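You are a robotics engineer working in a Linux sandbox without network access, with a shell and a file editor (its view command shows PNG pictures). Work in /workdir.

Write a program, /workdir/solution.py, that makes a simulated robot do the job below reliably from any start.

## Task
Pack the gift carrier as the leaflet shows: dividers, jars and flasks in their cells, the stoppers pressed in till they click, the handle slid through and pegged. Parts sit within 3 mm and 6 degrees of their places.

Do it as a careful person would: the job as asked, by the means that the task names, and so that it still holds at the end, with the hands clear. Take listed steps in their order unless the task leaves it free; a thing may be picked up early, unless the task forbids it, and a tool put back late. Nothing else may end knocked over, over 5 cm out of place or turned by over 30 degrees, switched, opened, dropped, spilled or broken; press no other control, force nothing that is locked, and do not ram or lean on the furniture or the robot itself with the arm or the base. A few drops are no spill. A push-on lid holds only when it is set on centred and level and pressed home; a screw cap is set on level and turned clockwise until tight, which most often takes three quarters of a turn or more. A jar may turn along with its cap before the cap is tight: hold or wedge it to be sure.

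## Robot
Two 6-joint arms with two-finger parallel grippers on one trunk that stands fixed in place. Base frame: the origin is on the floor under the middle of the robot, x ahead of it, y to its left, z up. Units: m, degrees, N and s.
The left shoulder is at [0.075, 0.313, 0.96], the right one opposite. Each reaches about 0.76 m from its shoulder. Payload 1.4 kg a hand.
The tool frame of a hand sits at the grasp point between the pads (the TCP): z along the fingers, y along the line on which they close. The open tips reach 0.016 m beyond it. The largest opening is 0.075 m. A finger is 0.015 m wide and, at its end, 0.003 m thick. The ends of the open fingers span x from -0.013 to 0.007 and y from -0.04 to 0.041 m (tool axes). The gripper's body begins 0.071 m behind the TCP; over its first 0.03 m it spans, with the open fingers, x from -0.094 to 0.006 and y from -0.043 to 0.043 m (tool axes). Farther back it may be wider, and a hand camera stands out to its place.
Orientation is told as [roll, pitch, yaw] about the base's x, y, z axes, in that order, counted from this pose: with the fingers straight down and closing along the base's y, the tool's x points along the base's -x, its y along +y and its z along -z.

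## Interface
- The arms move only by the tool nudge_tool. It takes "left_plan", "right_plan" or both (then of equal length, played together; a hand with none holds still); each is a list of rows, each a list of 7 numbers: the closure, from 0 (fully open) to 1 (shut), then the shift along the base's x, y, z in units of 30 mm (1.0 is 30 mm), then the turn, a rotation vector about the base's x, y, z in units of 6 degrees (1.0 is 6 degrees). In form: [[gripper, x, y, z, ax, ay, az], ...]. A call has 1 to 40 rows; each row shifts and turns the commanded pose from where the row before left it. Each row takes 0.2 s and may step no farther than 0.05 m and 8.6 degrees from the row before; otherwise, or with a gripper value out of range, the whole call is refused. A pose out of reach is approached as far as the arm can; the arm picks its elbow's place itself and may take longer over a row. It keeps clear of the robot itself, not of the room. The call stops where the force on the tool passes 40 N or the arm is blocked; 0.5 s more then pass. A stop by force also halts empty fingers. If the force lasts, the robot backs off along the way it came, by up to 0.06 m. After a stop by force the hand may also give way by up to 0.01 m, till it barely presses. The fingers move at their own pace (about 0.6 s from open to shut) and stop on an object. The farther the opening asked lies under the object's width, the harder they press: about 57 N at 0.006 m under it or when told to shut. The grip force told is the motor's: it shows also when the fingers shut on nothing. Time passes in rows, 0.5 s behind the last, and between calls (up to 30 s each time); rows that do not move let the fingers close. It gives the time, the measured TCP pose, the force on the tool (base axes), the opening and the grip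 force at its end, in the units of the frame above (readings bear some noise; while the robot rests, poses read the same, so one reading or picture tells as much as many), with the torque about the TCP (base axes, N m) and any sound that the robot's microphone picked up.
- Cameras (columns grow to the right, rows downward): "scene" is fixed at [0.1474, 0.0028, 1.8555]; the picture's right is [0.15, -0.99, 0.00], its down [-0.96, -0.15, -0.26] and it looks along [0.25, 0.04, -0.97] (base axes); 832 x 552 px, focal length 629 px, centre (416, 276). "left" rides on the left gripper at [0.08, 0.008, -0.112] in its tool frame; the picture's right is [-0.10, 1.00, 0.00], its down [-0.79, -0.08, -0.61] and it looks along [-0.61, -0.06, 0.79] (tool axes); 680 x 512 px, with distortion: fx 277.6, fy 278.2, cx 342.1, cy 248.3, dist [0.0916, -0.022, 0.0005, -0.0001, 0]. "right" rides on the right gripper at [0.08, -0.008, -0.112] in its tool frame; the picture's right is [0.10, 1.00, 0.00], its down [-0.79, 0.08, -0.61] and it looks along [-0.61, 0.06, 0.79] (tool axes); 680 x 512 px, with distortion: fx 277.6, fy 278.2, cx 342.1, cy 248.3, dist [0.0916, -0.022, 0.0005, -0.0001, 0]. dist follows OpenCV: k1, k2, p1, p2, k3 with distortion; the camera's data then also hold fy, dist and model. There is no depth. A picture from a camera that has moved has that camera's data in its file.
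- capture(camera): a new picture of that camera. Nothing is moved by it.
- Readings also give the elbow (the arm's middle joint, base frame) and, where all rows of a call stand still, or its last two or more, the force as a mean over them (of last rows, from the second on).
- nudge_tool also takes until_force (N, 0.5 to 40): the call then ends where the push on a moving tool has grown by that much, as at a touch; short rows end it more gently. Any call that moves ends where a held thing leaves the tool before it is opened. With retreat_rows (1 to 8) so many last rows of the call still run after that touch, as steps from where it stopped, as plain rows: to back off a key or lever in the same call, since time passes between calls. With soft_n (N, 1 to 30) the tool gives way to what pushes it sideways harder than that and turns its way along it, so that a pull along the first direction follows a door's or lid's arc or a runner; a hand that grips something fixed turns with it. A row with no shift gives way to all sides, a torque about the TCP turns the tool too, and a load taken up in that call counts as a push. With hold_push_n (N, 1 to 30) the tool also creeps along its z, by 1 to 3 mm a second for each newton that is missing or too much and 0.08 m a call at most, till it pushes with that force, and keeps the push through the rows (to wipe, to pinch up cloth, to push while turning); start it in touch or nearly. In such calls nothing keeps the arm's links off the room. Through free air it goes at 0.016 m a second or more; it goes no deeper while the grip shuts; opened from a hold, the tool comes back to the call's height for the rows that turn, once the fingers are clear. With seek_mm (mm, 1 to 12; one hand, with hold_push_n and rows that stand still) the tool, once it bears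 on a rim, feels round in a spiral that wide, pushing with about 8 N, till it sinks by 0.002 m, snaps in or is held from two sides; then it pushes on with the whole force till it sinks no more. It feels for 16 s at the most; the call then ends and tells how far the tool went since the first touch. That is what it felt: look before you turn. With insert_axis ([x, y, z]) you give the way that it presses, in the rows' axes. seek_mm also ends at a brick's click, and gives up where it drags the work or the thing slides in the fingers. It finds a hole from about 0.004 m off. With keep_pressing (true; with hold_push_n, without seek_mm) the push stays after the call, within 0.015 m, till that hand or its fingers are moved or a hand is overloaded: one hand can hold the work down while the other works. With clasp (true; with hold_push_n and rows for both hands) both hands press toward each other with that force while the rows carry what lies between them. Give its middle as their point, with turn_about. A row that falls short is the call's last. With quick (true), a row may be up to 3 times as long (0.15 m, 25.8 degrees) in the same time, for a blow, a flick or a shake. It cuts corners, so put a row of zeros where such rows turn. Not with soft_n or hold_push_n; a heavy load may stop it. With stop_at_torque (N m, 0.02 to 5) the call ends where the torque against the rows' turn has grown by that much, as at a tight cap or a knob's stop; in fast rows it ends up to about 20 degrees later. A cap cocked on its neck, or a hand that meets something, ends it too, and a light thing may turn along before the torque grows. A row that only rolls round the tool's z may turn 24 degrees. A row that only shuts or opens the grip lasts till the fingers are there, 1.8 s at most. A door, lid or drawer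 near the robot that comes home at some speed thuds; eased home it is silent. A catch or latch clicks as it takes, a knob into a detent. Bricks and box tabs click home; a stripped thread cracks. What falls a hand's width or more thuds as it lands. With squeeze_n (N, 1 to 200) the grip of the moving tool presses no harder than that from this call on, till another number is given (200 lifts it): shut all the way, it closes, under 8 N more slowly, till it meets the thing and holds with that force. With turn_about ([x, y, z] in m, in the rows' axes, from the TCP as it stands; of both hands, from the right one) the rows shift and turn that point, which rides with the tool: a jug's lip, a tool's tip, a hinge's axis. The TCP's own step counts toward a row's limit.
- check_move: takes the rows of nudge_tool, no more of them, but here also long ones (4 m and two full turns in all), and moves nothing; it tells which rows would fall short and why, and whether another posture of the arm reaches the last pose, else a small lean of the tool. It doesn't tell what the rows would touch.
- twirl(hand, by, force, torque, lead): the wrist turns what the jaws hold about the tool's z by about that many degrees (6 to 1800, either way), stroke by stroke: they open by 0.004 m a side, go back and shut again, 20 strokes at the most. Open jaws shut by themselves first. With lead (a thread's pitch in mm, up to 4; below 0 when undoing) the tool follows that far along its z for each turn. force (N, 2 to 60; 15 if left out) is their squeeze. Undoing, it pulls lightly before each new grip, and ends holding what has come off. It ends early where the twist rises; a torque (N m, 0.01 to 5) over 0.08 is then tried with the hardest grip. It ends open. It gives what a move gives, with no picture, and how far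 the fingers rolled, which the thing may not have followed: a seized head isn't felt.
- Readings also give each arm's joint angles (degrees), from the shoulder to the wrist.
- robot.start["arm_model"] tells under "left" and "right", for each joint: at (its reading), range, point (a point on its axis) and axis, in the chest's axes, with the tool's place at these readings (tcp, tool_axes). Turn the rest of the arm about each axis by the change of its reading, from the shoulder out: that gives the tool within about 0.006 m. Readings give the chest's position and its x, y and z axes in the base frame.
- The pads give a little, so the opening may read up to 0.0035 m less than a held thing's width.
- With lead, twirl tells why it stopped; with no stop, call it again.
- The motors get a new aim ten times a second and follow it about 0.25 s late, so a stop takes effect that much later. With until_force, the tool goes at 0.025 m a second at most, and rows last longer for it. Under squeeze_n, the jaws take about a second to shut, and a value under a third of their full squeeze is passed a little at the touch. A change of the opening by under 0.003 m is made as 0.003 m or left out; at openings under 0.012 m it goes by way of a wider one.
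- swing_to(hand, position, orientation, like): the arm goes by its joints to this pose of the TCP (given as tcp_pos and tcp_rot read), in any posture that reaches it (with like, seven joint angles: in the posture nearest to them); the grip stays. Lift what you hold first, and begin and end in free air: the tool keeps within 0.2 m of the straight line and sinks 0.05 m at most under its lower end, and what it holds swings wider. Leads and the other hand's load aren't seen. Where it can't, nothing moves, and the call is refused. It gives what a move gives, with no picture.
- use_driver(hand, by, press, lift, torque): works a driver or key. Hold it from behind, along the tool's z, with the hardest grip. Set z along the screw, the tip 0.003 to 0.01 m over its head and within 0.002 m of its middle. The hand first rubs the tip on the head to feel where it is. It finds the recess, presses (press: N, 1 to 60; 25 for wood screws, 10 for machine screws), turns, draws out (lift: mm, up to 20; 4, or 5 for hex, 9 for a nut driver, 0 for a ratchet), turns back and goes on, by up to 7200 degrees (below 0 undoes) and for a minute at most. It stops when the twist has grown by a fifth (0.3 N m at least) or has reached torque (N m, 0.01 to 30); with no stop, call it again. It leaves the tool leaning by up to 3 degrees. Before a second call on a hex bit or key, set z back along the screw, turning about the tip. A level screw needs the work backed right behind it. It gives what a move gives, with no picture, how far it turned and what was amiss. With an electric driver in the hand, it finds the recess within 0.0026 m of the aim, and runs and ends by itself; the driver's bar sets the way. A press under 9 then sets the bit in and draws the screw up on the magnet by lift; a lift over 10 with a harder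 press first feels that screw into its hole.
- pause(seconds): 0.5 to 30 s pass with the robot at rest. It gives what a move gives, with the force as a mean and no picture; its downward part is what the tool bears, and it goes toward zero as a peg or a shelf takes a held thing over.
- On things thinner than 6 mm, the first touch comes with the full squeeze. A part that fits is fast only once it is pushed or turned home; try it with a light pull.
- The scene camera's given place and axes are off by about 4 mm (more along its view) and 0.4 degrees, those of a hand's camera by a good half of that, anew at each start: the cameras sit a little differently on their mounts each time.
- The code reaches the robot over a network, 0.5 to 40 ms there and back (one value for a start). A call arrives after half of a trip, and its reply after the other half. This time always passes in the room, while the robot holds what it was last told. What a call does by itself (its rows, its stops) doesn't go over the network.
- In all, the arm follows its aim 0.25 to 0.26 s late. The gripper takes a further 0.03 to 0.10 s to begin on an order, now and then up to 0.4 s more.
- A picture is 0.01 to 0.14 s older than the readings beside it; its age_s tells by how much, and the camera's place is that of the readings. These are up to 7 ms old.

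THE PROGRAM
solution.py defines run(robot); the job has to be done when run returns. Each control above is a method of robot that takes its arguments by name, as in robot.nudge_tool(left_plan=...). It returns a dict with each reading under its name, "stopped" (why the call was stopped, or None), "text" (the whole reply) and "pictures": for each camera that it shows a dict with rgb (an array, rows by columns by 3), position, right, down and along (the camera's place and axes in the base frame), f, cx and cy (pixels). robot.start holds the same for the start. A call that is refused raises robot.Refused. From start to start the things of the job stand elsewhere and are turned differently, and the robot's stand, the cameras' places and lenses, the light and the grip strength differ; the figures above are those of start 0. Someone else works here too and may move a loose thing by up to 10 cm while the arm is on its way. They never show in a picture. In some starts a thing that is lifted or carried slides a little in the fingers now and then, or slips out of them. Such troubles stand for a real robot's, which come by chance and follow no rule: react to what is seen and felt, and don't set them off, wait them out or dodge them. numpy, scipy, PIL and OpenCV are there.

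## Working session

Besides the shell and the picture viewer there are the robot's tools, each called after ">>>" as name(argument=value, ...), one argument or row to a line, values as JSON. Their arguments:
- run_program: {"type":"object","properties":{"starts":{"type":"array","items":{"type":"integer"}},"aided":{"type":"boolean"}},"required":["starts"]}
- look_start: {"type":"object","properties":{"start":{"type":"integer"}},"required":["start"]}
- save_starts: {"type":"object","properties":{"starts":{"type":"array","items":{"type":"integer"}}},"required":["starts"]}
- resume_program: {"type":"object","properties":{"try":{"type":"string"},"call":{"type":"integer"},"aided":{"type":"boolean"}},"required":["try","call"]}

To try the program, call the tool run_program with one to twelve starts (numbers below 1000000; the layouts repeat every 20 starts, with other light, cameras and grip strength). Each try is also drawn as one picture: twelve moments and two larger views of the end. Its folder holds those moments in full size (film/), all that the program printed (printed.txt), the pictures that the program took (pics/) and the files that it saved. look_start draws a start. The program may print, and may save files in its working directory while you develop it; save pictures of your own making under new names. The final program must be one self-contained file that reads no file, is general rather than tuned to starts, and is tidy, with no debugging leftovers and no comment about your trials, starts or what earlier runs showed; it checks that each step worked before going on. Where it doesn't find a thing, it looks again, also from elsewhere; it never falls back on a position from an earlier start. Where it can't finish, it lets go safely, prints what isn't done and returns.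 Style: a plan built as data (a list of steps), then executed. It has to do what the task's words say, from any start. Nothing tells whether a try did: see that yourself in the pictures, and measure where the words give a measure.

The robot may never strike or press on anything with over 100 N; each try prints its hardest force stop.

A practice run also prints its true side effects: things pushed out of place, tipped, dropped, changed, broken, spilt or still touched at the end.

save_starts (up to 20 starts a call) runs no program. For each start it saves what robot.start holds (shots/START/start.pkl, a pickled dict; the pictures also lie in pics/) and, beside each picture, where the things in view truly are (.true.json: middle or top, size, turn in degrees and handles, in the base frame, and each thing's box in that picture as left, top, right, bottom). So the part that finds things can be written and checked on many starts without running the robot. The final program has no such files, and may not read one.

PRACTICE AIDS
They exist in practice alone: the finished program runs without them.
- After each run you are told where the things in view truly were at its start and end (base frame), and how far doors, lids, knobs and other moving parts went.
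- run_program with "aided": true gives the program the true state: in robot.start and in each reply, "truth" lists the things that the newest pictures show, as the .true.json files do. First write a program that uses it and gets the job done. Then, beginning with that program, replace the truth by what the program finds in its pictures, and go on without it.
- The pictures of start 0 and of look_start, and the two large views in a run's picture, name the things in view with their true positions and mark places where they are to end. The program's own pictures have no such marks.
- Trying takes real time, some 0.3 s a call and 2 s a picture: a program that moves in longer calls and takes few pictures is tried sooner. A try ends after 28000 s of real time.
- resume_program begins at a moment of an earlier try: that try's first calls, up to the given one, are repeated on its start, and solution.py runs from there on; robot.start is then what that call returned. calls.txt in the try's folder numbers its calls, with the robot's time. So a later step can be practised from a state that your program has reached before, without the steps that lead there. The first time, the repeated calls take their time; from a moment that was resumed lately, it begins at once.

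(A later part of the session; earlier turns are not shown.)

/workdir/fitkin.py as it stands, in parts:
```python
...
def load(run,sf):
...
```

```bash
cd /workdir && cat src/g_calib.py dev.py t1.py t4.py mont.py
```

```text
# ---------------------------------------------------------------- calibration

ERROR_MEAN = np.r_[np.zeros(6), np.array([0, 0.04, 0.04, 0.6, 1.4, 0]) * DEG, np.zeros(12)]
ERROR_SPREAD = np.r_[np.array([2, 1.5, 1.5, 3, 2, 3]) * DEG, np.array([0.001, 0.02, 0.04, 0.2, 0.3, 0.001]) * DEG,
                     np.repeat([2 * MM, 0.25 * DEG, 1 * MM, 0.03 * DEG], 3)]
TRUNK_SPREAD = np.repeat([40 * MM, 2 * DEG], 3)
JOINT_PLAY = np.array([0.08, 0.04, 0.05, 0.1, 0.12, 0.15]) * DEG


def feature_tracks(views):
    """Points seen in three views or more: the view, the track and the place in the picture of each sighting."""
    sift = cv2.SIFT_create(1400, contrastThreshold=0.02, enable_precise_upscale=True)
    places, looks = [], []
    for view in views:
        keys, look = sift.detectAndCompute(cv2.cvtColor(view.rgb, cv2.COLOR_RGB2GRAY), view.free)
        places.append(view.normalised([key.pt for key in keys]))
        looks.append(np.sqrt(look / look.sum(axis=1, keepdims=True)))
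    first = np.cumsum([0] + [len(p) for p in places])
    pairs = []
    for i, j in itertools.combinations(range(len(views)), 2):
        alike = looks[i] @ looks[j].T
        a = np.arange(len(alike))
        b = alike.argmax(axis=1)
        mutual, best = alike.argmax(axis=0)[b] == a, alike[a, b]
        alike[a, b] = 0
        plane = unit(np.cross(views[j].T[:3, 3] - views[i].T[:3, 3], views[i].rays(places[i])))
        good = mutual & (1 - best < 0.58 * (1 - alike.max(axis=1)))
        good &= np.abs(np.sum(plane * views[j].rays(places[j][b]), -1)) < 0.2
        a, b = a[good], b[good]
        if len(a) < 14:
            continue
        _, agree = cv2.findEssentialMat(places[i][a], places[j][b], np.eye(3), cv2.RANSAC, 0.99, 1 / 280)
        if agree is not None and agree.sum() >= 12 and agree.mean() > 0.5:
            pairs.append(np.c_[a + first[i], b + first[j]][agree[:, 0] > 0])
    pairs = np.concatenate(pairs)
    graph = sparse.coo_matrix((np.ones(len(pairs)), pairs.T), shape=(first[-1], first[-1]))
    track = connected_components(graph, directed=False)[1]
    seen_in = np.repeat(np.arange(len(views)), np.diff(first))
    count = np.bincount(track)
    distinct = np.bincount(np.unique(np.c_[track, seen_in], axis=0)[:, 0])
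    keep = ((count >= 3) & (count == distinct))[track]
    return seen_in[keep], np.unique(track[keep], return_inverse=True)[1], np.concatenate(places)[keep]


def triangulate(cameras, seen_in, track, places):
    rays = unit(np.einsum("nij,nj->ni", cameras[seen_in, :3, :3], np.c_[places, np.ones(len(places))]))
    across = np.eye(3) - rays[:, :, None] * rays[:, None]
    A, b = np.zeros((track.max() + 1, 3, 3)), np.zeros((track.max() + 1, 3, 1))
    np.add.at(A, track, across)
    np.add.at(b, track, across @ cameras[seen_in, :3, 3:])
    return np.linalg.solve(A + 1e-6 * np.eye(3), b)[..., 0]


def camera_jacobian(chain, read):
    """How the camera's pose changes with each of the arm's errors."""
    q = chain.true_angles(read)
    tool, points, axes = chain.frames(q)
    lens = (tool @ chain.mount)[:3, 3]
    joints = np.r_[np.cross(axes, lens - points).T, axes.T]
    stand = np.eye(6)
    stand[:3, 3:] = np.cross(np.eye(3), chain.stand[:3, :3] @ lens).T
    own = np.c_[joints, joints * chain.weight(q), np.kron(np.eye(2), tool[:3, :3])]
    return np.c_[np.kron(np.eye(2), chain.stand[:3, :3]) @ own, stand]


def calibrate(chains, views, seats):
    """Bundle adjustment of the views under the arms' kinematics.

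    `seats` holds for each arm what the sight of its own fingers tells of its camera's seat, as a mean
    and a covariance. Sets the arms' errors and the views' poses, and returns the points.
    """
    seen_in, track, places = feature_tracks(views)
    focal = np.array([view.focal[0] for view in views])[seen_in]
    given = np.array([view.T for view in views])
    cameras = given.copy()
    n, m = 6 * len(views) + 48, len(places)
    slot = {side: slice(n - 48 + 24 * k, n - 24 + 24 * k) for k, side in enumerate(chains)}
    mean = np.tile(ERROR_MEAN, 2)
    prior = np.diag(np.tile(ERROR_SPREAD, 2) ** 2) + np.kron(np.ones((2, 2)), np.diag(np.r_[np.zeros(18), TRUNK_SPREAD ** 2]))
    for k, side in enumerate(chains):
        seat = slice(24 * k + 12, 24 * k + 18)
        mean[seat], prior[seat, seat] = seats[side]
    information = np.linalg.inv(prior)
    for round_, scale in enumerate([30, 30, 20, 10, 10, 5, 5, 3, 2, 2, 1, 1, 0.7, 0.7, 0.5, 0.5, 0.5, 0.5]):
        if round_ in (0, 3, 6, 10):
            points = triangulate(cameras, seen_in, track, places)
        offset = points[track] - cameras[seen_in, :3, 3]
        local = np.einsum("nji,nj->ni", cameras[seen_in, :3, :3], offset)
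        depth = np.maximum(local[:, 2:], 0.05)
        miss = (local[:, :2] / depth - places) * focal[:, None]
        trust = (local[:, 2] > 0.05) / np.sqrt(1 + (norm(miss) / scale) ** 2) / max(0.4, scale / 4)
        lens = np.concatenate([np.eye(2) + np.zeros((m, 1, 1)), -(local[:, :2] / depth)[..., None]], 2)
        by_point = (lens * (focal * trust / depth[:, 0])[:, None, None]) @ np.swapaxes(cameras[seen_in, :3, :3], 1, 2)
        by_camera = np.concatenate([-by_point, np.cross(by_point, offset[:, None])], 2)
        Jp = sparse.bsr_matrix((by_point, track, np.arange(m + 1)), shape=(2 * m, 3 * len(points))).tocsr()
        Jc = sparse.bsr_matrix((by_camera, seen_in, np.arange(m + 1)), shape=(2 * m, n)).tocsr()
        residual = (miss * trust[:, None]).ravel()
        blocks = (Jp.T @ Jp + sparse.identity(3 * len(points))).tobsr((3, 3))
        blocks.data = np.linalg.inv(blocks.data)
        mixed = Jc.T @ Jp
        H = (Jc.T @ Jc - mixed @ blocks @ mixed.T).toarray()
        g = Jc.T @ residual - mixed @ (blocks @ (Jp.T @ residual))
        for i, view in enumerate(views):
            J = np.eye(6, n, 6 * i)
            if view.name in chains:
                chain = chains[view.name]
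                J[:, slot[view.name]] = -camera_jacobian(chain, view.read)
                play = J[:, slot[view.name]][:, :6] * JOINT_PLAY
                spread = play @ play.T + np.diag(np.repeat([0.15 * MM, 0.03 * DEG], 3) ** 2)
                expected = chain.camera(view.read)
            else:
                spread, expected = np.diag(np.repeat([5 * MM, 0.4 * DEG], 3) ** 2), given[i]
            weighted = J.T @ np.linalg.inv(spread)
            H += weighted @ J
            g += weighted @ step_to(expected, cameras[i])
        H[-48:, -48:] += information
        g[-48:] += information @ (np.concatenate([chain.errors for chain in chains.values()]) - mean)
        change = -np.linalg.solve(H, g)
        points = points - (blocks @ (Jp.T @ residual + mixed.T @ change)).reshape(-1, 3)
        cameras = stepped(cameras, change[:-48].reshape(-1, 6))
        for side, chain in chains.items():
            chain.errors = chain.errors + change[slot[side]]
    for view, T in zip(views, cameras):
        view.T = T
    good = norm(miss) < 1
    sure = (np.bincount(track, good) >= 3) & (np.trace(blocks.data, axis1=1, axis2=2) < (4 * MM) ** 2)
    return points[sure], np.bincount(seen_in, good, len(views))


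import pickle,time
from sol import *
from mont import mont
np.set_printoptions(precision=2,suppress=True,linewidth=200)
def rpy(r,p,y): return Rotation.from_euler('xyz',[r,p,y],degrees=True).as_matrix()@DOWN
U=np.array([1000]*3+[1/DEG]*3)
def loadlog(path):
    D=pickle.load(open(path,'rb')); chains={h:Chain(D['start'],h) for h in SIDES}; V=[]
    for l in D['log']:
        h=l['cam']
        if h=='scene': v=View(h,l['pic'])
        else:
            v=View(h,l['pic'],None,l['read'][h+'_opening'])
            v.read=pose(v.T[:3,:3]@chains[h].given_mount[:3,:3].T,l['read'][h+'_tcp_pos'])
        v.tag=l['tag']; v.all=l['read']; V.append(v)
    return D,chains,V
def ortho(v,T,xr,yr,s=8,grid=10,gamma=0.8):
    """picture of the plane z=0 of frame T; x to the right, y up (mm)"""
    xs=np.arange(xr[0],xr[1],1/s)+.5/s; ys=np.arange(yr[1],yr[0],-1/s)-.5/s
    P=np.stack([*np.meshgrid(xs,ys),np.zeros((len(ys),len(xs)))],-1)*MM
    uv=v.project(P@T[:3,:3].T+T[:3,3]).astype(np.float32)
    im=cv2.remap(v.rgb,uv,None,cv2.INTER_CUBIC); im=(255*(im/255.)**gamma).astype(np.uint8)
    o=im.copy()
    for x in np.arange(np.ceil(xr[0]/grid)*grid,xr[1],grid):
        u=int((x-xr[0])*s); cv2.line(o,(u,0),(u,len(ys)),(0,255,255),1); cv2.putText(im,'%d'%x,(u+1,len(ys)-3),0,.35,(255,255,255),1)
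    for y in np.arange(np.ceil(yr[0]/grid)*grid,yr[1],grid):
        u=int((yr[1]-y)*s); cv2.line(o,(0,u),(len(xs),u),(0,255,255),1); cv2.putText(im,'%d'%y,(1,u-1),0,.35,(255,255,255),1)
    return cv2.addWeighted(im,.75,o,.25,0)
def plane(T,o,x,y): return T@pose(np.stack([x,y,np.cross(x,y)],1),np.array(o)*MM)
def tpose(t):
    c=np.array(t['centre']); c[2]=t['foot_top_z'][0]; return pose(turn(EZ*t['yaw']*DEG),c)
def overlay(v,items,s=3,pad=15,others=Solids(),crop=True,flip=True,gamma=.8,box_=None):
    P=[]
    for sh,T in items:
        p,t,seen=sh.outline(carry(inverse(T),v.T[None,:3,3])[0]); p=carry(T,p[seen]); p=p[in_sight(v,p,others+sh.solids.at(T))]; P.append(v.project(p))
    A=np.concatenate(P)
    lo,hi=(np.maximum(A.min(0)-pad,0).astype(int),np.minimum(A.max(0)+pad,v.size).astype(int)) if len(A) and crop else (np.array([0,0]),v.size)
    if box_ is not None: s=min(box_/(hi-lo).max(),8)
    im=cv2.resize(v.rgb[lo[1]:hi[1],lo[0]:hi[0]],None,fx=s,fy=s,interpolation=cv2.INTER_CUBIC); im=(255*(im/255.)**gamma).astype(np.uint8)
    for k,p in enumerate(P):
        for u in ((p-lo+.5)*s-.5): cv2.circle(im,tuple((u*16).astype(int)),14,[(0,255,255),(255,255,255),(0,255,0),(255,0,255),(80,120,255)][k%5],-1,cv2.LINE_AA,4)
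    return im[::-1,::-1] if flip and v.name!='scene' else im
def fitdims(make,d0,insts,V,free=None,iters=(5,3,2,2,2),vs=(.5,.12),verbose=True,others=None):
    """joint fit of dimensions, instance poses (list of [T,ways]) and small view corrections; make(d)-> shape or list of shapes per instance"""
    d=dict(d0); keys=free or list(d); insts=[[T,w] for T,w in insts]; VT=[v.T.copy() for v in V]
    ofs=np.cumsum([len(keys)]+[w.shape[1] for _,w in insts]); n=ofs[-1]+6*len(V); tot=np.zeros(n)
    mk=lambda d:(lambda s:s if isinstance(s,list) else [s]*len(insts))(make(d))
    for reach in iters:
        S=mk(d); SS=[]
        for k in keys:
            e=dict(d); e[k]+=1e-4; SS.append(mk(e))
        Js=[];Wh=[];St=[]
        for vi,v in enumerate(V):
            for ii,(T,w) in enumerate(insts):
                eye=carry(inverse(T),v.T[None,:3,3])[0]; p,t,seen=S[ii].outline(eye); P=carry(T,p); t=t@T[:3,:3].T
                oth=sum([S[j].solids.at(insts[j][0]) for j in range(len(insts))],others or Solids())
                seen&=in_sight(v,P,oth)&(abs(np.sum(unit(P-v.T[:3,3])*t,-1))<.97)
                if seen.sum()<5: continue
                P=P[seen]; px=v.project(P); nr=unit(v.project(P+1e-4*t[seen])-px)[:,::-1]*[-1,1]
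                B=np.stack([np.sum((v.project(P+1e-5*a)-px)*nr,-1) for a in np.eye(3)],1)/1e-5
                J=np.zeros((len(P),n))
                for k,s2 in enumerate(SS):
                    p2=s2[ii].outline(eye)[0]
                    if len(p2)==len(p): J[:,k]=np.sum((carry(T,p2)[seen]-P)*B,1)/1e-4*2
                J[:,ofs[ii]:ofs[ii+1]]=np.c_[B,np.cross(P-T[:3,3],B)]@w
                J[:,ofs[-1]+6*vi:ofs[-1]+6*vi+6]=-np.c_[B*vs[0]*MM,np.cross(P-v.T[:3,3],B)*vs[1]*DEG]
                a,b=edge_peaks(v,px,nr,reach); Js.append(J.astype(np.float32));Wh.append(a);St.append(b)
        J=np.concatenate(Js);Wh=np.concatenate(Wh);St=np.concatenate(St); x=np.zeros(n)
        for blur in np.linspace(reach/2,max(.7,reach/4),5):
            miss=Wh-(J@x)[:,None]; w=St*np.exp(-.5*(miss/blur)**2); pull=(w**2*miss).sum(1)/((w**2).sum(1)+1e-12); Wt=J.T*(w.max(1)*.5/blur**2)
            H=Wt@J+np.eye(n); x+=np.linalg.solve(H,Wt@pull-tot-x)
        tot+=x
        for k,key in enumerate(keys): d[key]+=2*x[k]
        for ii in range(len(insts)): insts[ii][0]=stepped(insts[ii][0],insts[ii][1]@x[ofs[ii]:ofs[ii+1]])
        for vi,v in enumerate(V): v.T=stepped(v.T,x[ofs[-1]+6*vi:][:6]*np.repeat([vs[0]*MM,vs[1]*DEG],3))
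    sd=np.sqrt(np.diag(np.linalg.inv(H)))
    if verbose: print('score %.2f n %d'%(w.max(1).mean(),len(w)),' '.join('%s=%.2f(%.2f)'%(k,d[k],2*sd[i]) for i,k in enumerate(keys)))
    return d,[i[0] for i in insts]
from dev import *
from sfm import gripmask
D,ch,V=loadlog('runs/004_start16/log.pkl')
for h in SIDES:
    m=gripmask([v.rgb for v in V if v.name==h])
    for v in V:
        if v.name==h: v.free=1-m
        if v.name==h and v.opening<0.01: v.free[200:,200:480]=0
for v in V: v.free[[0,1,-1,-2]]=0; v.free[:,[0,1,-1,-2]]=0
t=time.time()
seats={h:(np.zeros(6),np.diag(ERROR_SPREAD[12:18]**2.)) for h in SIDES}
pts,n=calibrate(ch,V,seats)
print(time.time()-t,len(pts),n)
for h in SIDES: print(ch[h].errors[:12]/DEG,ch[h].errors[12:18]*U,ch[h].errors[18:]*U)
for h in SIDES:
    r=np.array([step_to(ch[h].camera(v.read),v.T)*U for v in V if v.name==h]); print(r.std(0))
    r=np.array([ch[h].solve(v.T@inverse(ch[h].mount))-ch[h].true_angles(v.read) for v in V if v.name==h]); print(r.std(0)/DEG)
z=pts[(pts[:,0]>.3)&(pts[:,0]<.7)&(abs(pts[:,1])<.5),2]; print(np.histogram(z,np.arange(.750,.781,.001))[0])
pickle.dump((ch,V,pts,D['start']['truth']),open('cal16.pkl','wb'))
from dev import *
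ch,V,pts,TT=pickle.load(open('cal16.pkl','rb'))
def carrier(d):
    L,W,t,h,pw,H,ww,w0,w1,t2=[d[k] for k in 'L W t h pw H ww w0 w1 t2'.split()]
    edges=[];sol=[box((-L,L),(-W,W),(0,8))]
    for s in(1,-1):
        edges+=[prism(oblong((-L,L),(0,h)),1,(s*W,s*(W-t))),prism(mirrored([(W-t,0),(W-t,h),(pw,h),(pw,H)]),0,(s*L,s*(L-t2))),prism(oblong((-ww,ww),(w0,w1)),0,(s*L,s*(L-t2)),True)]
        x=(s*L,s*(L-t2))
        sol+=[box((-L,L),(s*W,s*(W-t)),(0,h)),box(x,(-W,W),(0,h)),box(x,(-pw,pw),(0,w0)),box(x,(-pw,pw),(w1,H)),box(x,(ww,pw),(0,H)),box(x,(-ww,-pw),(0,H))]
    return Shape(sol,edges,spacing=4)
d=dict(L=104,W=71.5,t=8,h=45,pw=21,H=172,ww=8,w0=140,w1=160,t2=8)
vs=[V[i] for i in(1,2,3,4,5,6,7,8,9,28,29,30,31,32,33,35,36,46,48,55,57)]
m=fit(carrier(d),tpose(TT[0]),vs,freedom(3,.7),reaches=(12,8,3)); print(m.score,step_to(tpose(TT[0]),m.T)*U)
d,(T,)=fitdims(carrier,d,[(m.T,freedom(3,.7))],vs); print(step_to(tpose(TT[0]),T)*U)
mont([overlay(V[i],[(carrier(d),T)],box_=900) for i in(4,35,8,30)],2,'v/a.png')
G=tpose(TT[0])@inverse(T)
for v in V: v.T=G@v.T
pickle.dump((ch,V,carry(G,pts),TT),open('cal16b.pkl','wb'))
import cv2, numpy as np
def mont(ims,cols,path,scale=1.0,labels=None):
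    ims=[cv2.resize(i,None,fx=scale,fy=scale,interpolation=cv2.INTER_AREA if scale<1 else cv2.INTER_CUBIC) if scale!=1 else i.copy() for i in ims]
    h=max(i.shape[0] for i in ims); w=max(i.shape[1] for i in ims)
    rows=(len(ims)+cols-1)//cols
    out=np.zeros((rows*h,cols*w,3),np.uint8)
    for k,i in enumerate(ims):
        i=np.ascontiguousarray(i)
        cv2.putText(i,str(labels[k] if labels else k),(3,15),0,0.5,(255,255,0),1)
        out[k//cols*h:k//cols*h+i.shape[0],k%cols*w:k%cols*w+i.shape[1]]=i
    cv2.imwrite(path,out[...,::-1])
```

```bash
cd /workdir && cat lib.py k2.py sfm.py solution.py | head -400
```

```text
import numpy as np, pickle, time
from k2 import *
np.set_printoptions(precision=2,suppress=True,linewidth=200)
MOUNT={h:pose(Rotation.from_euler('xyz',[-37.73,0,90+5.6*s],degrees=True).as_matrix(),[0.0797,0.0078*s,-0.112]) for h,s in(('left',1),('right',-1))}
def diff(A,B): return np.r_[A[:3,3]-B[:3,3],Rotation.from_matrix(A[:3,:3]@B[:3,:3].T).as_rotvec()]
def shift(T,d): return pose(turn(d[3:])@T[:3,:3],T[:3,3]+d[:3])
U=np.array([1000]*3+[57.3]*3)
class Bot:
    def __init__(s,robot):
        s.r=robot; s.last=robot.start; s.log=[]
        s.ch={h:Chain(robot.start,h) for h in('left','right')}
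        s.cmd={h:s.read(h) for h in s.ch}
        s.g={'left':0,'right':0}
    def read(s,h): return pose(rpy(*s.last[h+'_tcp_rot']),s.last[h+'_tcp_pos'])
    def ok(s,h,T,m=0.04):
        c=s.ch[h]; q=c.angles(T); return bool(((q>c.low+m)&(q<c.high-m)).all() and q[2]>0.2)
    def rows(s,h,rows,quiet=False,**k):
        for i in range(0,len(rows),40):
            s.last=s.r.nudge_tool(**{h+'_plan':[[float(s.g[h]),*map(float,r[:3]/0.03),*map(float,np.degrees(r[3:])/6)] for r in rows[i:i+40]]},**k)
        for r in rows: s.cmd[h]=shift(s.cmd[h],r)
        extra=[l for l in s.last['text'].split('\n') if not l.startswith(('time','left_','right_','chest','left joints','right joints'))]
        if not quiet or extra: print(h,'t',s.last['time'],'p',s.last[h+'_tcp_pos'],'err',diff(s.read(h),s.cmd[h])*U,'F',s.last[h+'_ft_force'],s.last[h+'_opening'],s.last[h+'_finger_force'],s.last['stopped'],extra)
        if s.last['stopped'] or any('reach' in e for e in extra): s.cmd[h]=s.read(h)
    def move(s,h,T,g=None,joint=True,step=0.04,still=0,**k):
        if g is not None: s.g[h]=g
        c=s.ch[h]
        if joint:
            a,b=c.angles(s.cmd[h]),c.angles(T); P=[c.frames(a+(b-a)*t)[0] for t in np.linspace(0,1,21)]
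            n=int(max(1,np.ceil(20*max(max(np.linalg.norm(diff(x,y)[:3])/step,np.linalg.norm(diff(x,y)[3:])/0.14) for x,y in zip(P,P[1:])))))
            P=[c.frames(a+(b-a)*t)[0] for t in np.linspace(0,1,n+1)]; rows=[diff(y,x) for x,y in zip(P,P[1:])]
        else:
            d=diff(T,s.cmd[h]); n=int(max(1,np.ceil(max(np.linalg.norm(d[:3])/step,np.linalg.norm(d[3:])/0.14)))); rows=[d/n]*n
        s.rows(h,rows+[np.zeros(6)]*still,**k)
    def snap(s,cam,tag=''):
        r=s.r.capture(camera=cam); p=r['pictures'][cam]
        s.log.append(dict(cam=cam,tag=tag,pic=p,read={k:v for k,v in s.last.items() if k not in('pictures','text')},truth=r.get('truth')))
        return p
    def save(s):
        pickle.dump(dict(start=s.r.start,log=s.log),open('log.pkl','wb'))
    def look(s,h,target,dist,rng,zmin,xmax=0.62,elev=(25,90),tries=5000,avoid=None):
        for _ in range(tries):
            az=rng.uniform(-np.pi,np.pi); el=np.radians(rng.uniform(*elev)); d=-np.array([np.cos(az)*np.cos(el),np.sin(az)*np.cos(el),np.sin(el)])
            ray=MOUNT[h][:3,:3]@unit([rng.uniform(-.2,.2),-0.48,1])
            R=turn(d*rng.uniform(-np.pi,np.pi))@Rotation.align_vectors([d],[ray])[0].as_matrix()
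            T=pose(R,np.array(target)-d*dist-R@MOUNT[h][:3,3])
            pts=np.array([[0,.04,.016],[0,-.04,.016],[-.094,.07,-.071],[-.094,-.07,-.071],[.1,0,-.1],[0,.07,-.071],[0,-.07,-.071],[-.044,0,-.2]])@R.T+T[:3,3]
            if s.ok(h,T,0.08) and (pts[:,2]>zmin(pts)).all() and pts[:,0].max()<xmax and pts[:,0].min()>0.2: return T
import numpy as np
from scipy.spatial.transform import Rotation
EX, EY, EZ = np.eye(3)
DOWN = np.diag([-1.0, 1.0, -1.0])
def unit(v):
    v = np.asarray(v, float)
    return v / (np.linalg.norm(v, axis=-1, keepdims=True) + 1e-12)
def turn(vector):
    return Rotation.from_rotvec(vector).as_matrix()
def pose(R=np.eye(3), p=(0, 0, 0)):
    T = np.eye(4); T[:3, :3], T[:3, 3] = R, p
    return T
def rpy(r,p,y): return Rotation.from_euler('xyz',[r,p,y],degrees=True).as_matrix()@DOWN
def to_rpy(R): return Rotation.from_matrix(R@DOWN).as_euler('xyz',degrees=True)
def wrap(a): return (a + np.pi) % (2 * np.pi) - np.pi
class Chain:
    def __init__(self, start, side):
        model = start["arm_model"][side]
        chest = np.array(start["chest axes"]).T
        real = [0, 1, 3, 4, 5, 6]
        P = np.array(model["point"])[real] @ chest.T + start["chest position"]
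        A = unit(np.array(model["axis"])[real] @ chest.T)
        U, _, V = np.linalg.svd(chest @ np.array(model["tool_axes"]).T)
        tool = pose(U @ V, chest @ model["tcp"] + start["chest position"])
        wrist = P[4] + A[4] * ((P[5] - P[4]) @ A[4])
        self.base = np.array([P[0, 0], P[0, 1], P[1, 2]])
        self.links = [np.linalg.norm(b - a) for a, b in ((self.base, P[1]), (P[1], P[2]), (P[2], P[3]), (P[3], wrist))]
        self.wrist = tool[:3, :3].T @ (wrist - tool[:3, 3])
        self.tool0=tool
        here = self.angles(tool)
        sign = np.sign(np.sum(self.frames(here)[2] * A, axis=1))
        ends = here[:, None] + sign[:, None] * np.radians(np.array(model["range"])[real] - np.array(model["at"])[real, None])
        self.low, self.high = ends.min(axis=1), ends.max(axis=1)
        self.sign=sign; self.q0=np.radians(model['at'])[real]-sign*here
    def angles(self, T):
        R = T[..., :3, :3]
        w = T[..., :3, 3] + R @ self.wrist - self.base
        yaw = np.arctan2(w[..., 1], w[..., 0])
        out = np.stack([np.cos(yaw), np.sin(yaw), 0 * yaw], -1)
        side = np.cross(EZ, out)
        z = R[..., 2]
        dip = np.arctan2(-z[..., 2], np.sum(z * out, -1))
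        swing = np.arcsin(np.clip(np.sum(z * side, -1), -1, 1))
        across = np.sin(dip)[..., None] * out + np.cos(dip)[..., None] * EZ
        roll = np.arctan2(np.sum(across * R[..., 1], -1), -np.sum(across * R[..., 0], -1))
        l0, l1, l2, l3 = self.links
        r = np.hypot(w[..., 0], w[..., 1]) - l0 - l3 * np.cos(dip)
        h = -w[..., 2] - l3 * np.sin(dip)
        with np.errstate(invalid="ignore"):
            elbow = np.arccos((r * r + h * h - l1 * l1 - l2 * l2) / (2 * l1 * l2))
        shoulder = np.arctan2(h, r) - np.arctan2(l2 * np.sin(elbow), l1 + l2 * np.cos(elbow))
        return np.stack([yaw, shoulder, elbow, wrap(dip - shoulder - elbow), swing, roll], -1)
    def frames(self, q):
        out = np.array([np.cos(q[0]), np.sin(q[0]), 0.0])
        side = np.array([-out[1], out[0], 0.0])
        points = [self.base]
        for length, dip in zip(self.links, np.cumsum([0, q[1], q[2], q[3]])):
            ahead = np.cos(dip) * out - np.sin(dip) * EZ
            points.append(points[-1] + length * ahead)
        across = np.sin(dip) * out + np.cos(dip) * EZ
        z = np.cos(q[4]) * ahead + np.sin(q[4]) * side
        y = np.cos(q[4]) * side - np.sin(q[4]) * ahead
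        R = np.stack([-np.cos(q[5]) * across + np.sin(q[5]) * y, np.sin(q[5]) * across + np.cos(q[5]) * y, z], 1)
        return pose(R, points[-1] - R @ self.wrist), np.array(points + points[-1:]), np.array([EZ, side, side, side, across, z])
import pickle, sys, cv2, numpy as np
from scipy.spatial.transform import Rotation as Rot
from scipy.sparse import coo_matrix, diags
from scipy.sparse.linalg import spsolve
def camRT(p):
    R=np.stack([p['right'],p['down'],p['along']],1); U,_,V=np.linalg.svd(R); return U@V,np.array(p['position'],float)
def Kd(p):
    return np.array([[p['f'],0,p['cx']],[0,p.get('fy',p['f']),p['cy']],[0,0,1.]]), np.array(p.get('dist',[0,0,0,0,0]),float)
def gripmask(ims):
    a=np.stack([cv2.cvtColor(i,cv2.COLOR_RGB2GRAY) for i in ims]).astype(np.float32)
    m=(np.percentile(a,75,axis=0)<85).astype(np.uint8)
    return cv2.dilate(m,np.ones((15,15)))
def run(path,out):
    D=pickle.load(open(path,'rb')); L=[l for l in D['log']]
    masks={h:gripmask([l['pic']['rgb'] for l in L if l['cam']==h]) for h in('left','right') if any(l['cam']==h for l in L)}
    sift=cv2.SIFT_create(1500,contrastThreshold=0.02,enable_precise_upscale=True)
    F=[]
    for l in L:
        p=l['pic']; g=cv2.cvtColor(p['rgb'],cv2.COLOR_RGB2GRAY)
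        k,d=sift.detectAndCompute(g,None if l['cam']=='scene' else (1-masks[l['cam']])*255)
        K,di=Kd(p); uv=np.array([a.pt for a in k])+0.5*OFF
        n=cv2.undistortPointsIter(uv[:,None],K,di,None,None,(3,30,1e-8))[:,0]
        d=np.sqrt(d/d.sum(1,keepdims=True)).astype(np.float32)
        F.append((uv,n,d))
    P=[camRT(l['pic']) for l in L]
    par={}
    def find(a):
        while par.setdefault(a,a)!=a: par[a]=par[par[a]]; a=par[a]
        return a
    for i in range(len(L)):
        for j in range(i):
            S=F[i][2]@F[j][2].T
            b=S.argmax(1); s1=S[np.arange(len(b)),b]; mut=S.argmax(0)[b]==np.arange(len(b))
            S[np.arange(len(b)),b]=0; s2=S.max(1)
            ok=mut&(np.sqrt(np.maximum(2-2*s1,0))<0.75*np.sqrt(2-2*s2))
            a=np.nonzero(ok)[0]; b=b[ok]
            if len(a)<15: continue
            x1=F[i][1][a]; x2=F[j][1][b]
            r1=np.c_[x1,np.ones(len(a))]@P[i][0].T; r2=np.c_[x2,np.ones(len(a))]@P[j][0].T
            r1/=np.linalg.norm(r1,axis=1)[:,None]; r2/=np.linalg.norm(r2,axis=1)[:,None]
            t=P[j][1]-P[i][1]; nn=np.cross(t,r1); nn/=np.linalg.norm(nn,axis=1)[:,None]+1e-9
            g=np.abs((nn*r2).sum(1))<0.2
            if g.sum()<15: continue
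            a,b,x1,x2=a[g],b[g],x1[g],x2[g]
            E,m=cv2.findEssentialMat(x1,x2,np.eye(3),cv2.RANSAC,0.99,1.0/280)
            if m is None or m.sum()<14 or m.mean()<0.5: continue
            for u,v in zip(a[m[:,0]>0],b[m[:,0]>0]): par[find((i,u))]=find((j,v))
    tr={}
    for a in list(par): tr.setdefault(find(a),[]).append(a)
    tr=[t for t in tr.values() if len(t)>=3 and len(set(a[0] for a in t))==len(t)]
    ci=np.array([a[0] for t in tr for a in t]); pi=np.array([k for k,t in enumerate(tr) for a in t])
    xn=np.array([F[a[0]][1][a[1]] for t in tr for a in t])
    f=np.array([l['pic']['f'] for l in L])
    print(len(tr),len(ci))
    R=np.array([p[0] for p in P]); C=np.array([p[1] for p in P]); Rr=R.copy(); Cr=C.copy()
    def tri():
        d=np.einsum('nij,nj->ni',R[ci],np.c_[xn,np.ones(len(xn))]); d/=np.linalg.norm(d,axis=1)[:,None]
        A=np.eye(3)-d[:,:,None]*d[:,None]; M=np.zeros((len(tr),3,3)); v=np.zeros((len(tr),3))
        np.add.at(M,pi,A); np.add.at(v,pi,np.einsum('nij,nj->ni',A,C[ci]))
        return np.linalg.solve(M+1e-6*np.eye(3),v[...,None])[...,0]
    X=tri()
    for it,sc in enumerate([30,30,20,10,10,5,5,3,2,2,1,1,1,.7,.7,.7,.5,.5,.5,.5,.5,.5]):
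        if it in(3,6,10): X=tri()
        Y=np.einsum('nji,nj->ni',R[ci],X[pi]-C[ci]); z=Y[:,2]
        r=(Y[:,:2]/z[:,None]-xn)*f[ci,None]; e=np.linalg.norm(r,axis=1)
        w=1/(1+(e/sc)**2)*(z>0.05)
        z=np.maximum(z,0.05)
        Jp=np.zeros((len(z),2,3)); Jp[:,0,0]=Jp[:,1,1]=1/z; Jp[:,:,2]=-Y[:,:2]/z[:,None]**2; Jp*=f[ci,None,None]
        JX=np.einsum('nab,ncb->nac',Jp,R[ci]); d=X[pi]-C[ci]
        Jw=np.cross(JX,d[:,None,:])
        J=np.concatenate([Jw,-JX,JX],2)*np.sqrt(w)[:,None,None]
        cols=np.concatenate([6*ci[:,None]+np.arange(6),6*len(L)+3*pi[:,None]+np.arange(3)],1)
        N=6*len(L)+3*len(tr)
        Js=coo_matrix((J.ravel(),(np.repeat(np.arange(2*len(z)),9),np.repeat(cols,2,0).ravel())),shape=(2*len(z),N)).tocsr()
        pw=np.r_[np.tile([1/.1]*3+[1/.02]*3,len(L))**2*0.25*max(1,sc*sc/4),np.full(3*len(tr),1.)]
        pr=np.r_[np.c_[Rot.from_matrix(R@Rr.transpose(0,2,1)).as_rotvec(),C-Cr].ravel(),np.zeros(3*len(tr))]
        H=(Js.T@Js+diags(pw)).tocsr(); g=Js.T@(r*np.sqrt(w)[:,None]).ravel()+pw*pr
        n=6*len(L); B=H[:n,:n].toarray(); Ee=H[:n,n:]; Cc=H[n:,n:].tobsr((3,3)); Cc.data=np.linalg.inv(Cc.data)
        S=B-(Ee@Cc@Ee.T).toarray(); dc=-np.linalg.solve(S,g[:n]-Ee@(Cc@g[n:])); dp=-(Cc@(g[n:]+Ee.T@dc))
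        dc=dc.reshape(-1,6); R=Rot.from_rotvec(dc[:,:3]).as_matrix()@R; C=C+dc[:,3:]; X=X+dp.reshape(-1,3)
        if it%3==0: print(it,np.median(e),(e<1).mean())
    cov=np.sqrt(np.diag(np.linalg.inv(S))).reshape(-1,6)
    nin=np.bincount(ci,e<1,len(L))
    pickle.dump(dict(R=R,C=C,X=X,nin=nin,ci=ci,pi=pi,e=e,xn=xn),open(out,'wb'))
    for i,l in enumerate(L):
        if i%4==0: print(i,l['cam'],int(nin[i]),np.round(Rot.from_matrix(R[i]@Rr[i].T).as_rotvec(degrees=True),1),np.round((C[i]-Cr[i])*1000,1))
OFF=0
if __name__=='__main__': run(sys.argv[1],sys.argv[2])
import sys; sys.path.insert(0,'/workdir')
from lib import *
def run(robot):
    b=Bot(robot); rng=np.random.default_rng(2)
    TT=robot.start['truth']; get=lambda n:[np.array(t['centre']) for t in TT if n in t['name']]
    car=get('gift carrier')[0]
    def zmin(p):
        z=np.full(len(p),0.80)
        z[(p[:,1]>car[1]+0.1)&(p[:,0]>0.34)]=0.91
        z[(p[:,1]<car[1]-0.1)&(p[:,0]>0.40)]=0.85
        z[(abs(p[:,1]-car[1])<0.16)&(abs(p[:,0]-car[0])<0.09)]=0.955
        return z
    park={h:pose(rpy(0,-10,0),[0.27,0.47*s,1.03]) for h,s in(('left',1),('right',-1))}
    def up(h):
        T=b.cmd[h].copy(); q=b.ch[h].angles(T); 
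        while b.ch[h].frames(q)[0][2,3]<1.04: q[1]-=0.02
        b.move(h,b.ch[h].frames(q)[0],quiet=True)
    def go(h,T):
        up(h); q=b.ch[h].angles(T)
        while b.ch[h].frames(q)[0][2,3]<1.04: q[1]-=0.02
        b.move(h,b.ch[h].frames(q)[0],quiet=True); b.move(h,T,still=2,quiet=True)
    for h in park: b.move(h,park[h])
    b.snap('scene')
    plan={'right':[(car-[0,0,.05],.29,6),(car+[-.02,-.1,.06],.19,3),(get('long')[0],.2,4),(get('short')[1],.19,3),(get('carrier handle')[0]+[0,-.1,0],.17,3),(get('carrier handle')[0]+[0,.1,0],.2,2),(get('peg')[0],.16,3),(get('peg')[1],.16,3)],
          'left':[(car-[0,0,.05],.29,6),(car+[0,.1,.06],.19,3),(get('brandy')[0]+[0,0,.04],.19,3),(get('brandy')[2]+[0,0,.04],.19,3),(get('plum')[0]+[0,0,.03],.2,3),(get('ajvar')[0]+[0,0,.03],.2,3)]+[(p,.16,2) for p in get('stopper')]}
    for h in plan:
        for tg,dist,n in plan[h]:
            for i in range(n):
                T=b.look(h,tg,dist,rng,zmin,xmax=0.60)
                if T is None: print('no view',tg); continue
                go(h,T); b.snap(h)
        go(h,park[h])
    # one hand seen by the other
    go('right',pose(turn(EZ*1.57)@rpy(0,-55,0),[0.33,-0.16,1.10]))
    for g,yaw,p in((0,0,-20),(1,0,-20),(0,-60,-20),(1,-60,-20),(0,-120,-15),(1,-120,-15),(0,50,-15),(1,50,-15)):
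        T=pose(turn(-EY*np.radians(25))@rpy(0,0,yaw),[0.36,0.08,1.02])
        if b.ok('left',T): b.move('left',T,g=g,still=4); b.snap('right','grip'); b.snap('left','grip')
    go('right',park['right']); b.snap('scene')
    b.save()
    # settling
    h='left'; b.g[h]=0
    for k in range(6):
        T=pose(rpy(0,-15,rng.uniform(-60,40)),[rng.uniform(.33,.45),rng.uniform(.1,.35),rng.uniform(.98,1.02)])
        print('target',k); b.move(h,T,quiet=True)
        for i in range(7):
            e=diff(T,b.read(h)); print('   ',e*U,b.last[h+'_ft_force']); b.rows(h,[e*(1.0 if k%2 else 0.6)],quiet=True)
```

```bash
cd /workdir && rm -f cal16b.pkl sfm0.pkl sfm16.pkl; cat shots/16/pics/000_scene.true.json | python -c "
import json,sys
for t in json.load(sys.stdin): print(t)
"; ls shots/16 shots/16/pics; cat runs/004_start16/printed.txt | tail -70
```

```text
time_s
things
shots/16:
pics
start.pkl

shots/16/pics:
000_left.json
000_left.png
000_left.true.json
000_right.json
000_right.png
000_right.true.json
000_scene.json
000_scene.png
000_scene.true.json
left t 1.0 p [0.266, 0.4719, 1.0267] err [-4.    1.9  -3.3   0.3   1.1  -0.55] F [0.0, 0.2, -1.8] 0.0751 0.0 None []
right t 3.9 p [0.2685, -0.4692, 1.0271] err [-1.5   0.8  -2.9   0.11  0.9  -1.58] F [2.3, -0.8, 0.6] 0.0751 0.0 None []
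no view [0.33 0.37 0.78]
left t 348.6 p [0.3556, 0.0781, 1.0179] err [-4.4  -1.9  -2.1   0.18  0.4  -0.62] F [1.0, -0.8, 2.3] 0.0751 0.0 None []
left t 350.9 p [0.3556, 0.0783, 1.0169] err [-4.4  -1.7  -3.1   0.09  0.3  -0.56] F [2.3, -2.5, 2.6] 0.0 43.7 None []
left t 353.9 p [0.3592, 0.0776, 1.0199] err [-0.8  -2.4  -0.1  -1.02 -0.22  0.52] F [-1.8, 2.8, -1.5] 0.0748 0.1 None []
left t 355.9 p [0.36, 0.0785, 1.0195] err [ 0.   -1.5  -0.5  -0.62  0.1   0.29] F [-3.7, 4.7, -2.5] 0.0 43.6 None []
left t 358.8 p [0.3574, 0.0812, 1.018] err [-2.6   1.2  -2.    0.05  0.96  0.31] F [0.9, -0.3, 0.0] 0.0745 0.0 None []
left t 360.8 p [0.3589, 0.0804, 1.0195] err [-1.1   0.4  -0.5  -0.22  0.22  0.24] F [-0.1, 1.3, -0.9] 0.0 44.1 None []
left t 366.5 p [0.3594, 0.0812, 1.0168] err [-0.6   1.2  -3.2   0.73  0.23 -0.37] F [-1.1, 0.9, -2.6] 0.0751 0.1 None []
left t 368.5 p [0.3595, 0.0812, 1.0176] err [-0.5   1.2  -2.4   0.61  0.08 -0.22] F [2.7, -3.7, 1.1] 0.0 43.2 None []
target 0
    [-1.56 -0.65  1.38 -0.37  0.15 -2.26] [3.6, 0.6, 1.9]
    [-0.96 -1.05  1.48 -0.15  0.12  0.7 ] [2.7, -0.9, 0.0]
    [-0.26  0.15  1.18  0.    0.    1.05] [1.7, 0.1, -0.8]
    [-0.36  0.05 -1.52 -0.09  0.2   0.9 ] [-4.7, -0.4, -2.8]
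    [ 0.14 -0.05 -1.52  0.06  0.08  0.35] [-0.1, 0.7, 0.7]
    [ 0.74  0.05 -1.02  0.01 -0.14  0.37] [2.1, 0.6, 2.1]
    [ 2.64  0.55  0.58 -0.02 -0.49 -0.08] [4.3, 0.9, 1.8]
target 1
    [-1.58  1.42  0.74  0.06  0.53  1.97] [-4.8, -0.7, -3.0]
    [ 0.22 -0.48  0.54  0.06  0.12 -1.16] [0.5, 0.0, 0.3]
    [ 0.92 -0.38 -1.16  0.12 -0.07 -1.16] [-6.0, -0.3, -3.1]
    [-0.48 -0.98  0.14 -0.1  -0.34 -0.14] [-5.3, -0.4, -2.1]
    [ 0.02  0.42  0.14 -0.1  -0.34  0.06] [3.0, -0.1, 2.2]
    [ 2.22 -0.08  1.34 -0.14 -0.56  0.14] [5.1, 0.2, 3.0]
    [ 1.42 -0.98  0.64 -0.16 -0.15 -0.04] [0.3, -0.5, -2.6]
target 2
    [ 3.33 -1.89  2.49 -0.18 -1.39 -2.03] [2.7, 0.1, 0.8]
    [-1.07 -1.29  1.09 -0.36  0.33  0.49] [3.4, 2.1, 2.0]
    [-1.67  0.11  0.79 -0.17  0.32  0.85] [-2.9, 0.4, -2.3]
    [-1.67  0.51  0.59 -0.17  0.32  0.85] [2.8, 0.1, 0.2]
    [-1.57 -0.39 -1.91 -0.06  0.41  0.57] [-2.6, -1.0, -1.8]
    [-0.17 -0.19 -0.41  0.1   0.09 -0.08] [3.5, 0.6, 1.5]
    [-0.17 -0.09 -0.31  0.1  -0.01 -0.28] [3.7, -1.1, 1.8]
target 3
    [-5.11  0.42  0.34  0.32  0.14  0.69] [3.4, -0.3, 1.4]
    [ 1.49 -0.68  0.54  0.02  0.1   0.01] [2.7, 0.1, 0.6]
    [ 1.49 -0.48  0.54  0.02  0.1   0.01] [0.9, 1.0, -1.3]
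    [ 0.49  0.92 -0.46 -0.02 -0.1   0.01] [-3.7, 1.1, -2.6]
    [ 0.39  0.52 -0.66 -0.02 -0.1  -0.09] [-1.3, -0.1, -0.8]
    [ 1.09  0.02  0.14 -0.25 -0.26 -0.24] [2.9, 0.6, 1.5]
    [ 1.59 -0.88  0.84 -0.27 -0.36 -0.34] [2.3, 0.3, 1.1]
target 4
    [-1.46 -2.47  0.92 -0.48  0.38 -0.98] [-4.0, 1.4, -3.1]
    [-0.56 -1.17  0.52 -0.1   0.16 -0.18] [0.6, 0.8, -1.3]
    [-0.16  0.53 -0.38 -0.08 -0.05  0.28] [-1.3, 1.3, -2.2]
    [-0.46 -0.17 -0.38  0.14 -0.03  0.2 ] [1.0, -0.5, 1.2]
    [ 0.54  0.83  0.52  0.24 -0.19  0.45] [2.9, -0.4, 1.6]
    [ 1.14  0.93  1.02  0.15 -0.25  0.45] [2.8, -1.1, 0.2]
    [ 1.24  0.13  0.12  0.1  -0.16  0.23] [4.7, 0.1, 1.7]
target 5
    [ 1.87 -0.36 -0.37  0.31 -0.59  2.36] [-3.9, 2.3, -1.7]
    [-1.43  0.04  0.23 -0.11  0.19 -1.44] [-5.1, 2.9, -3.0]
    [-1.03 -0.76  0.63 -0.3   0.18 -1.29] [3.0, -1.6, 1.1]
    [ 0.07 -1.06  1.73 -0.29 -0.02 -0.39] [5.7, -2.6, 2.2]
    [-0.03  0.24  0.83 -0.1   0.09  0.06] [-1.3, 0.2, -2.4]
    [-0.03  0.34  0.73 -0.1   0.09  0.06] [0.6, 0.4, -2.0]
    [-1.33  0.34 -1.37  0.27  0.32  0.07] [-0.6, 0.3, -2.2]
```

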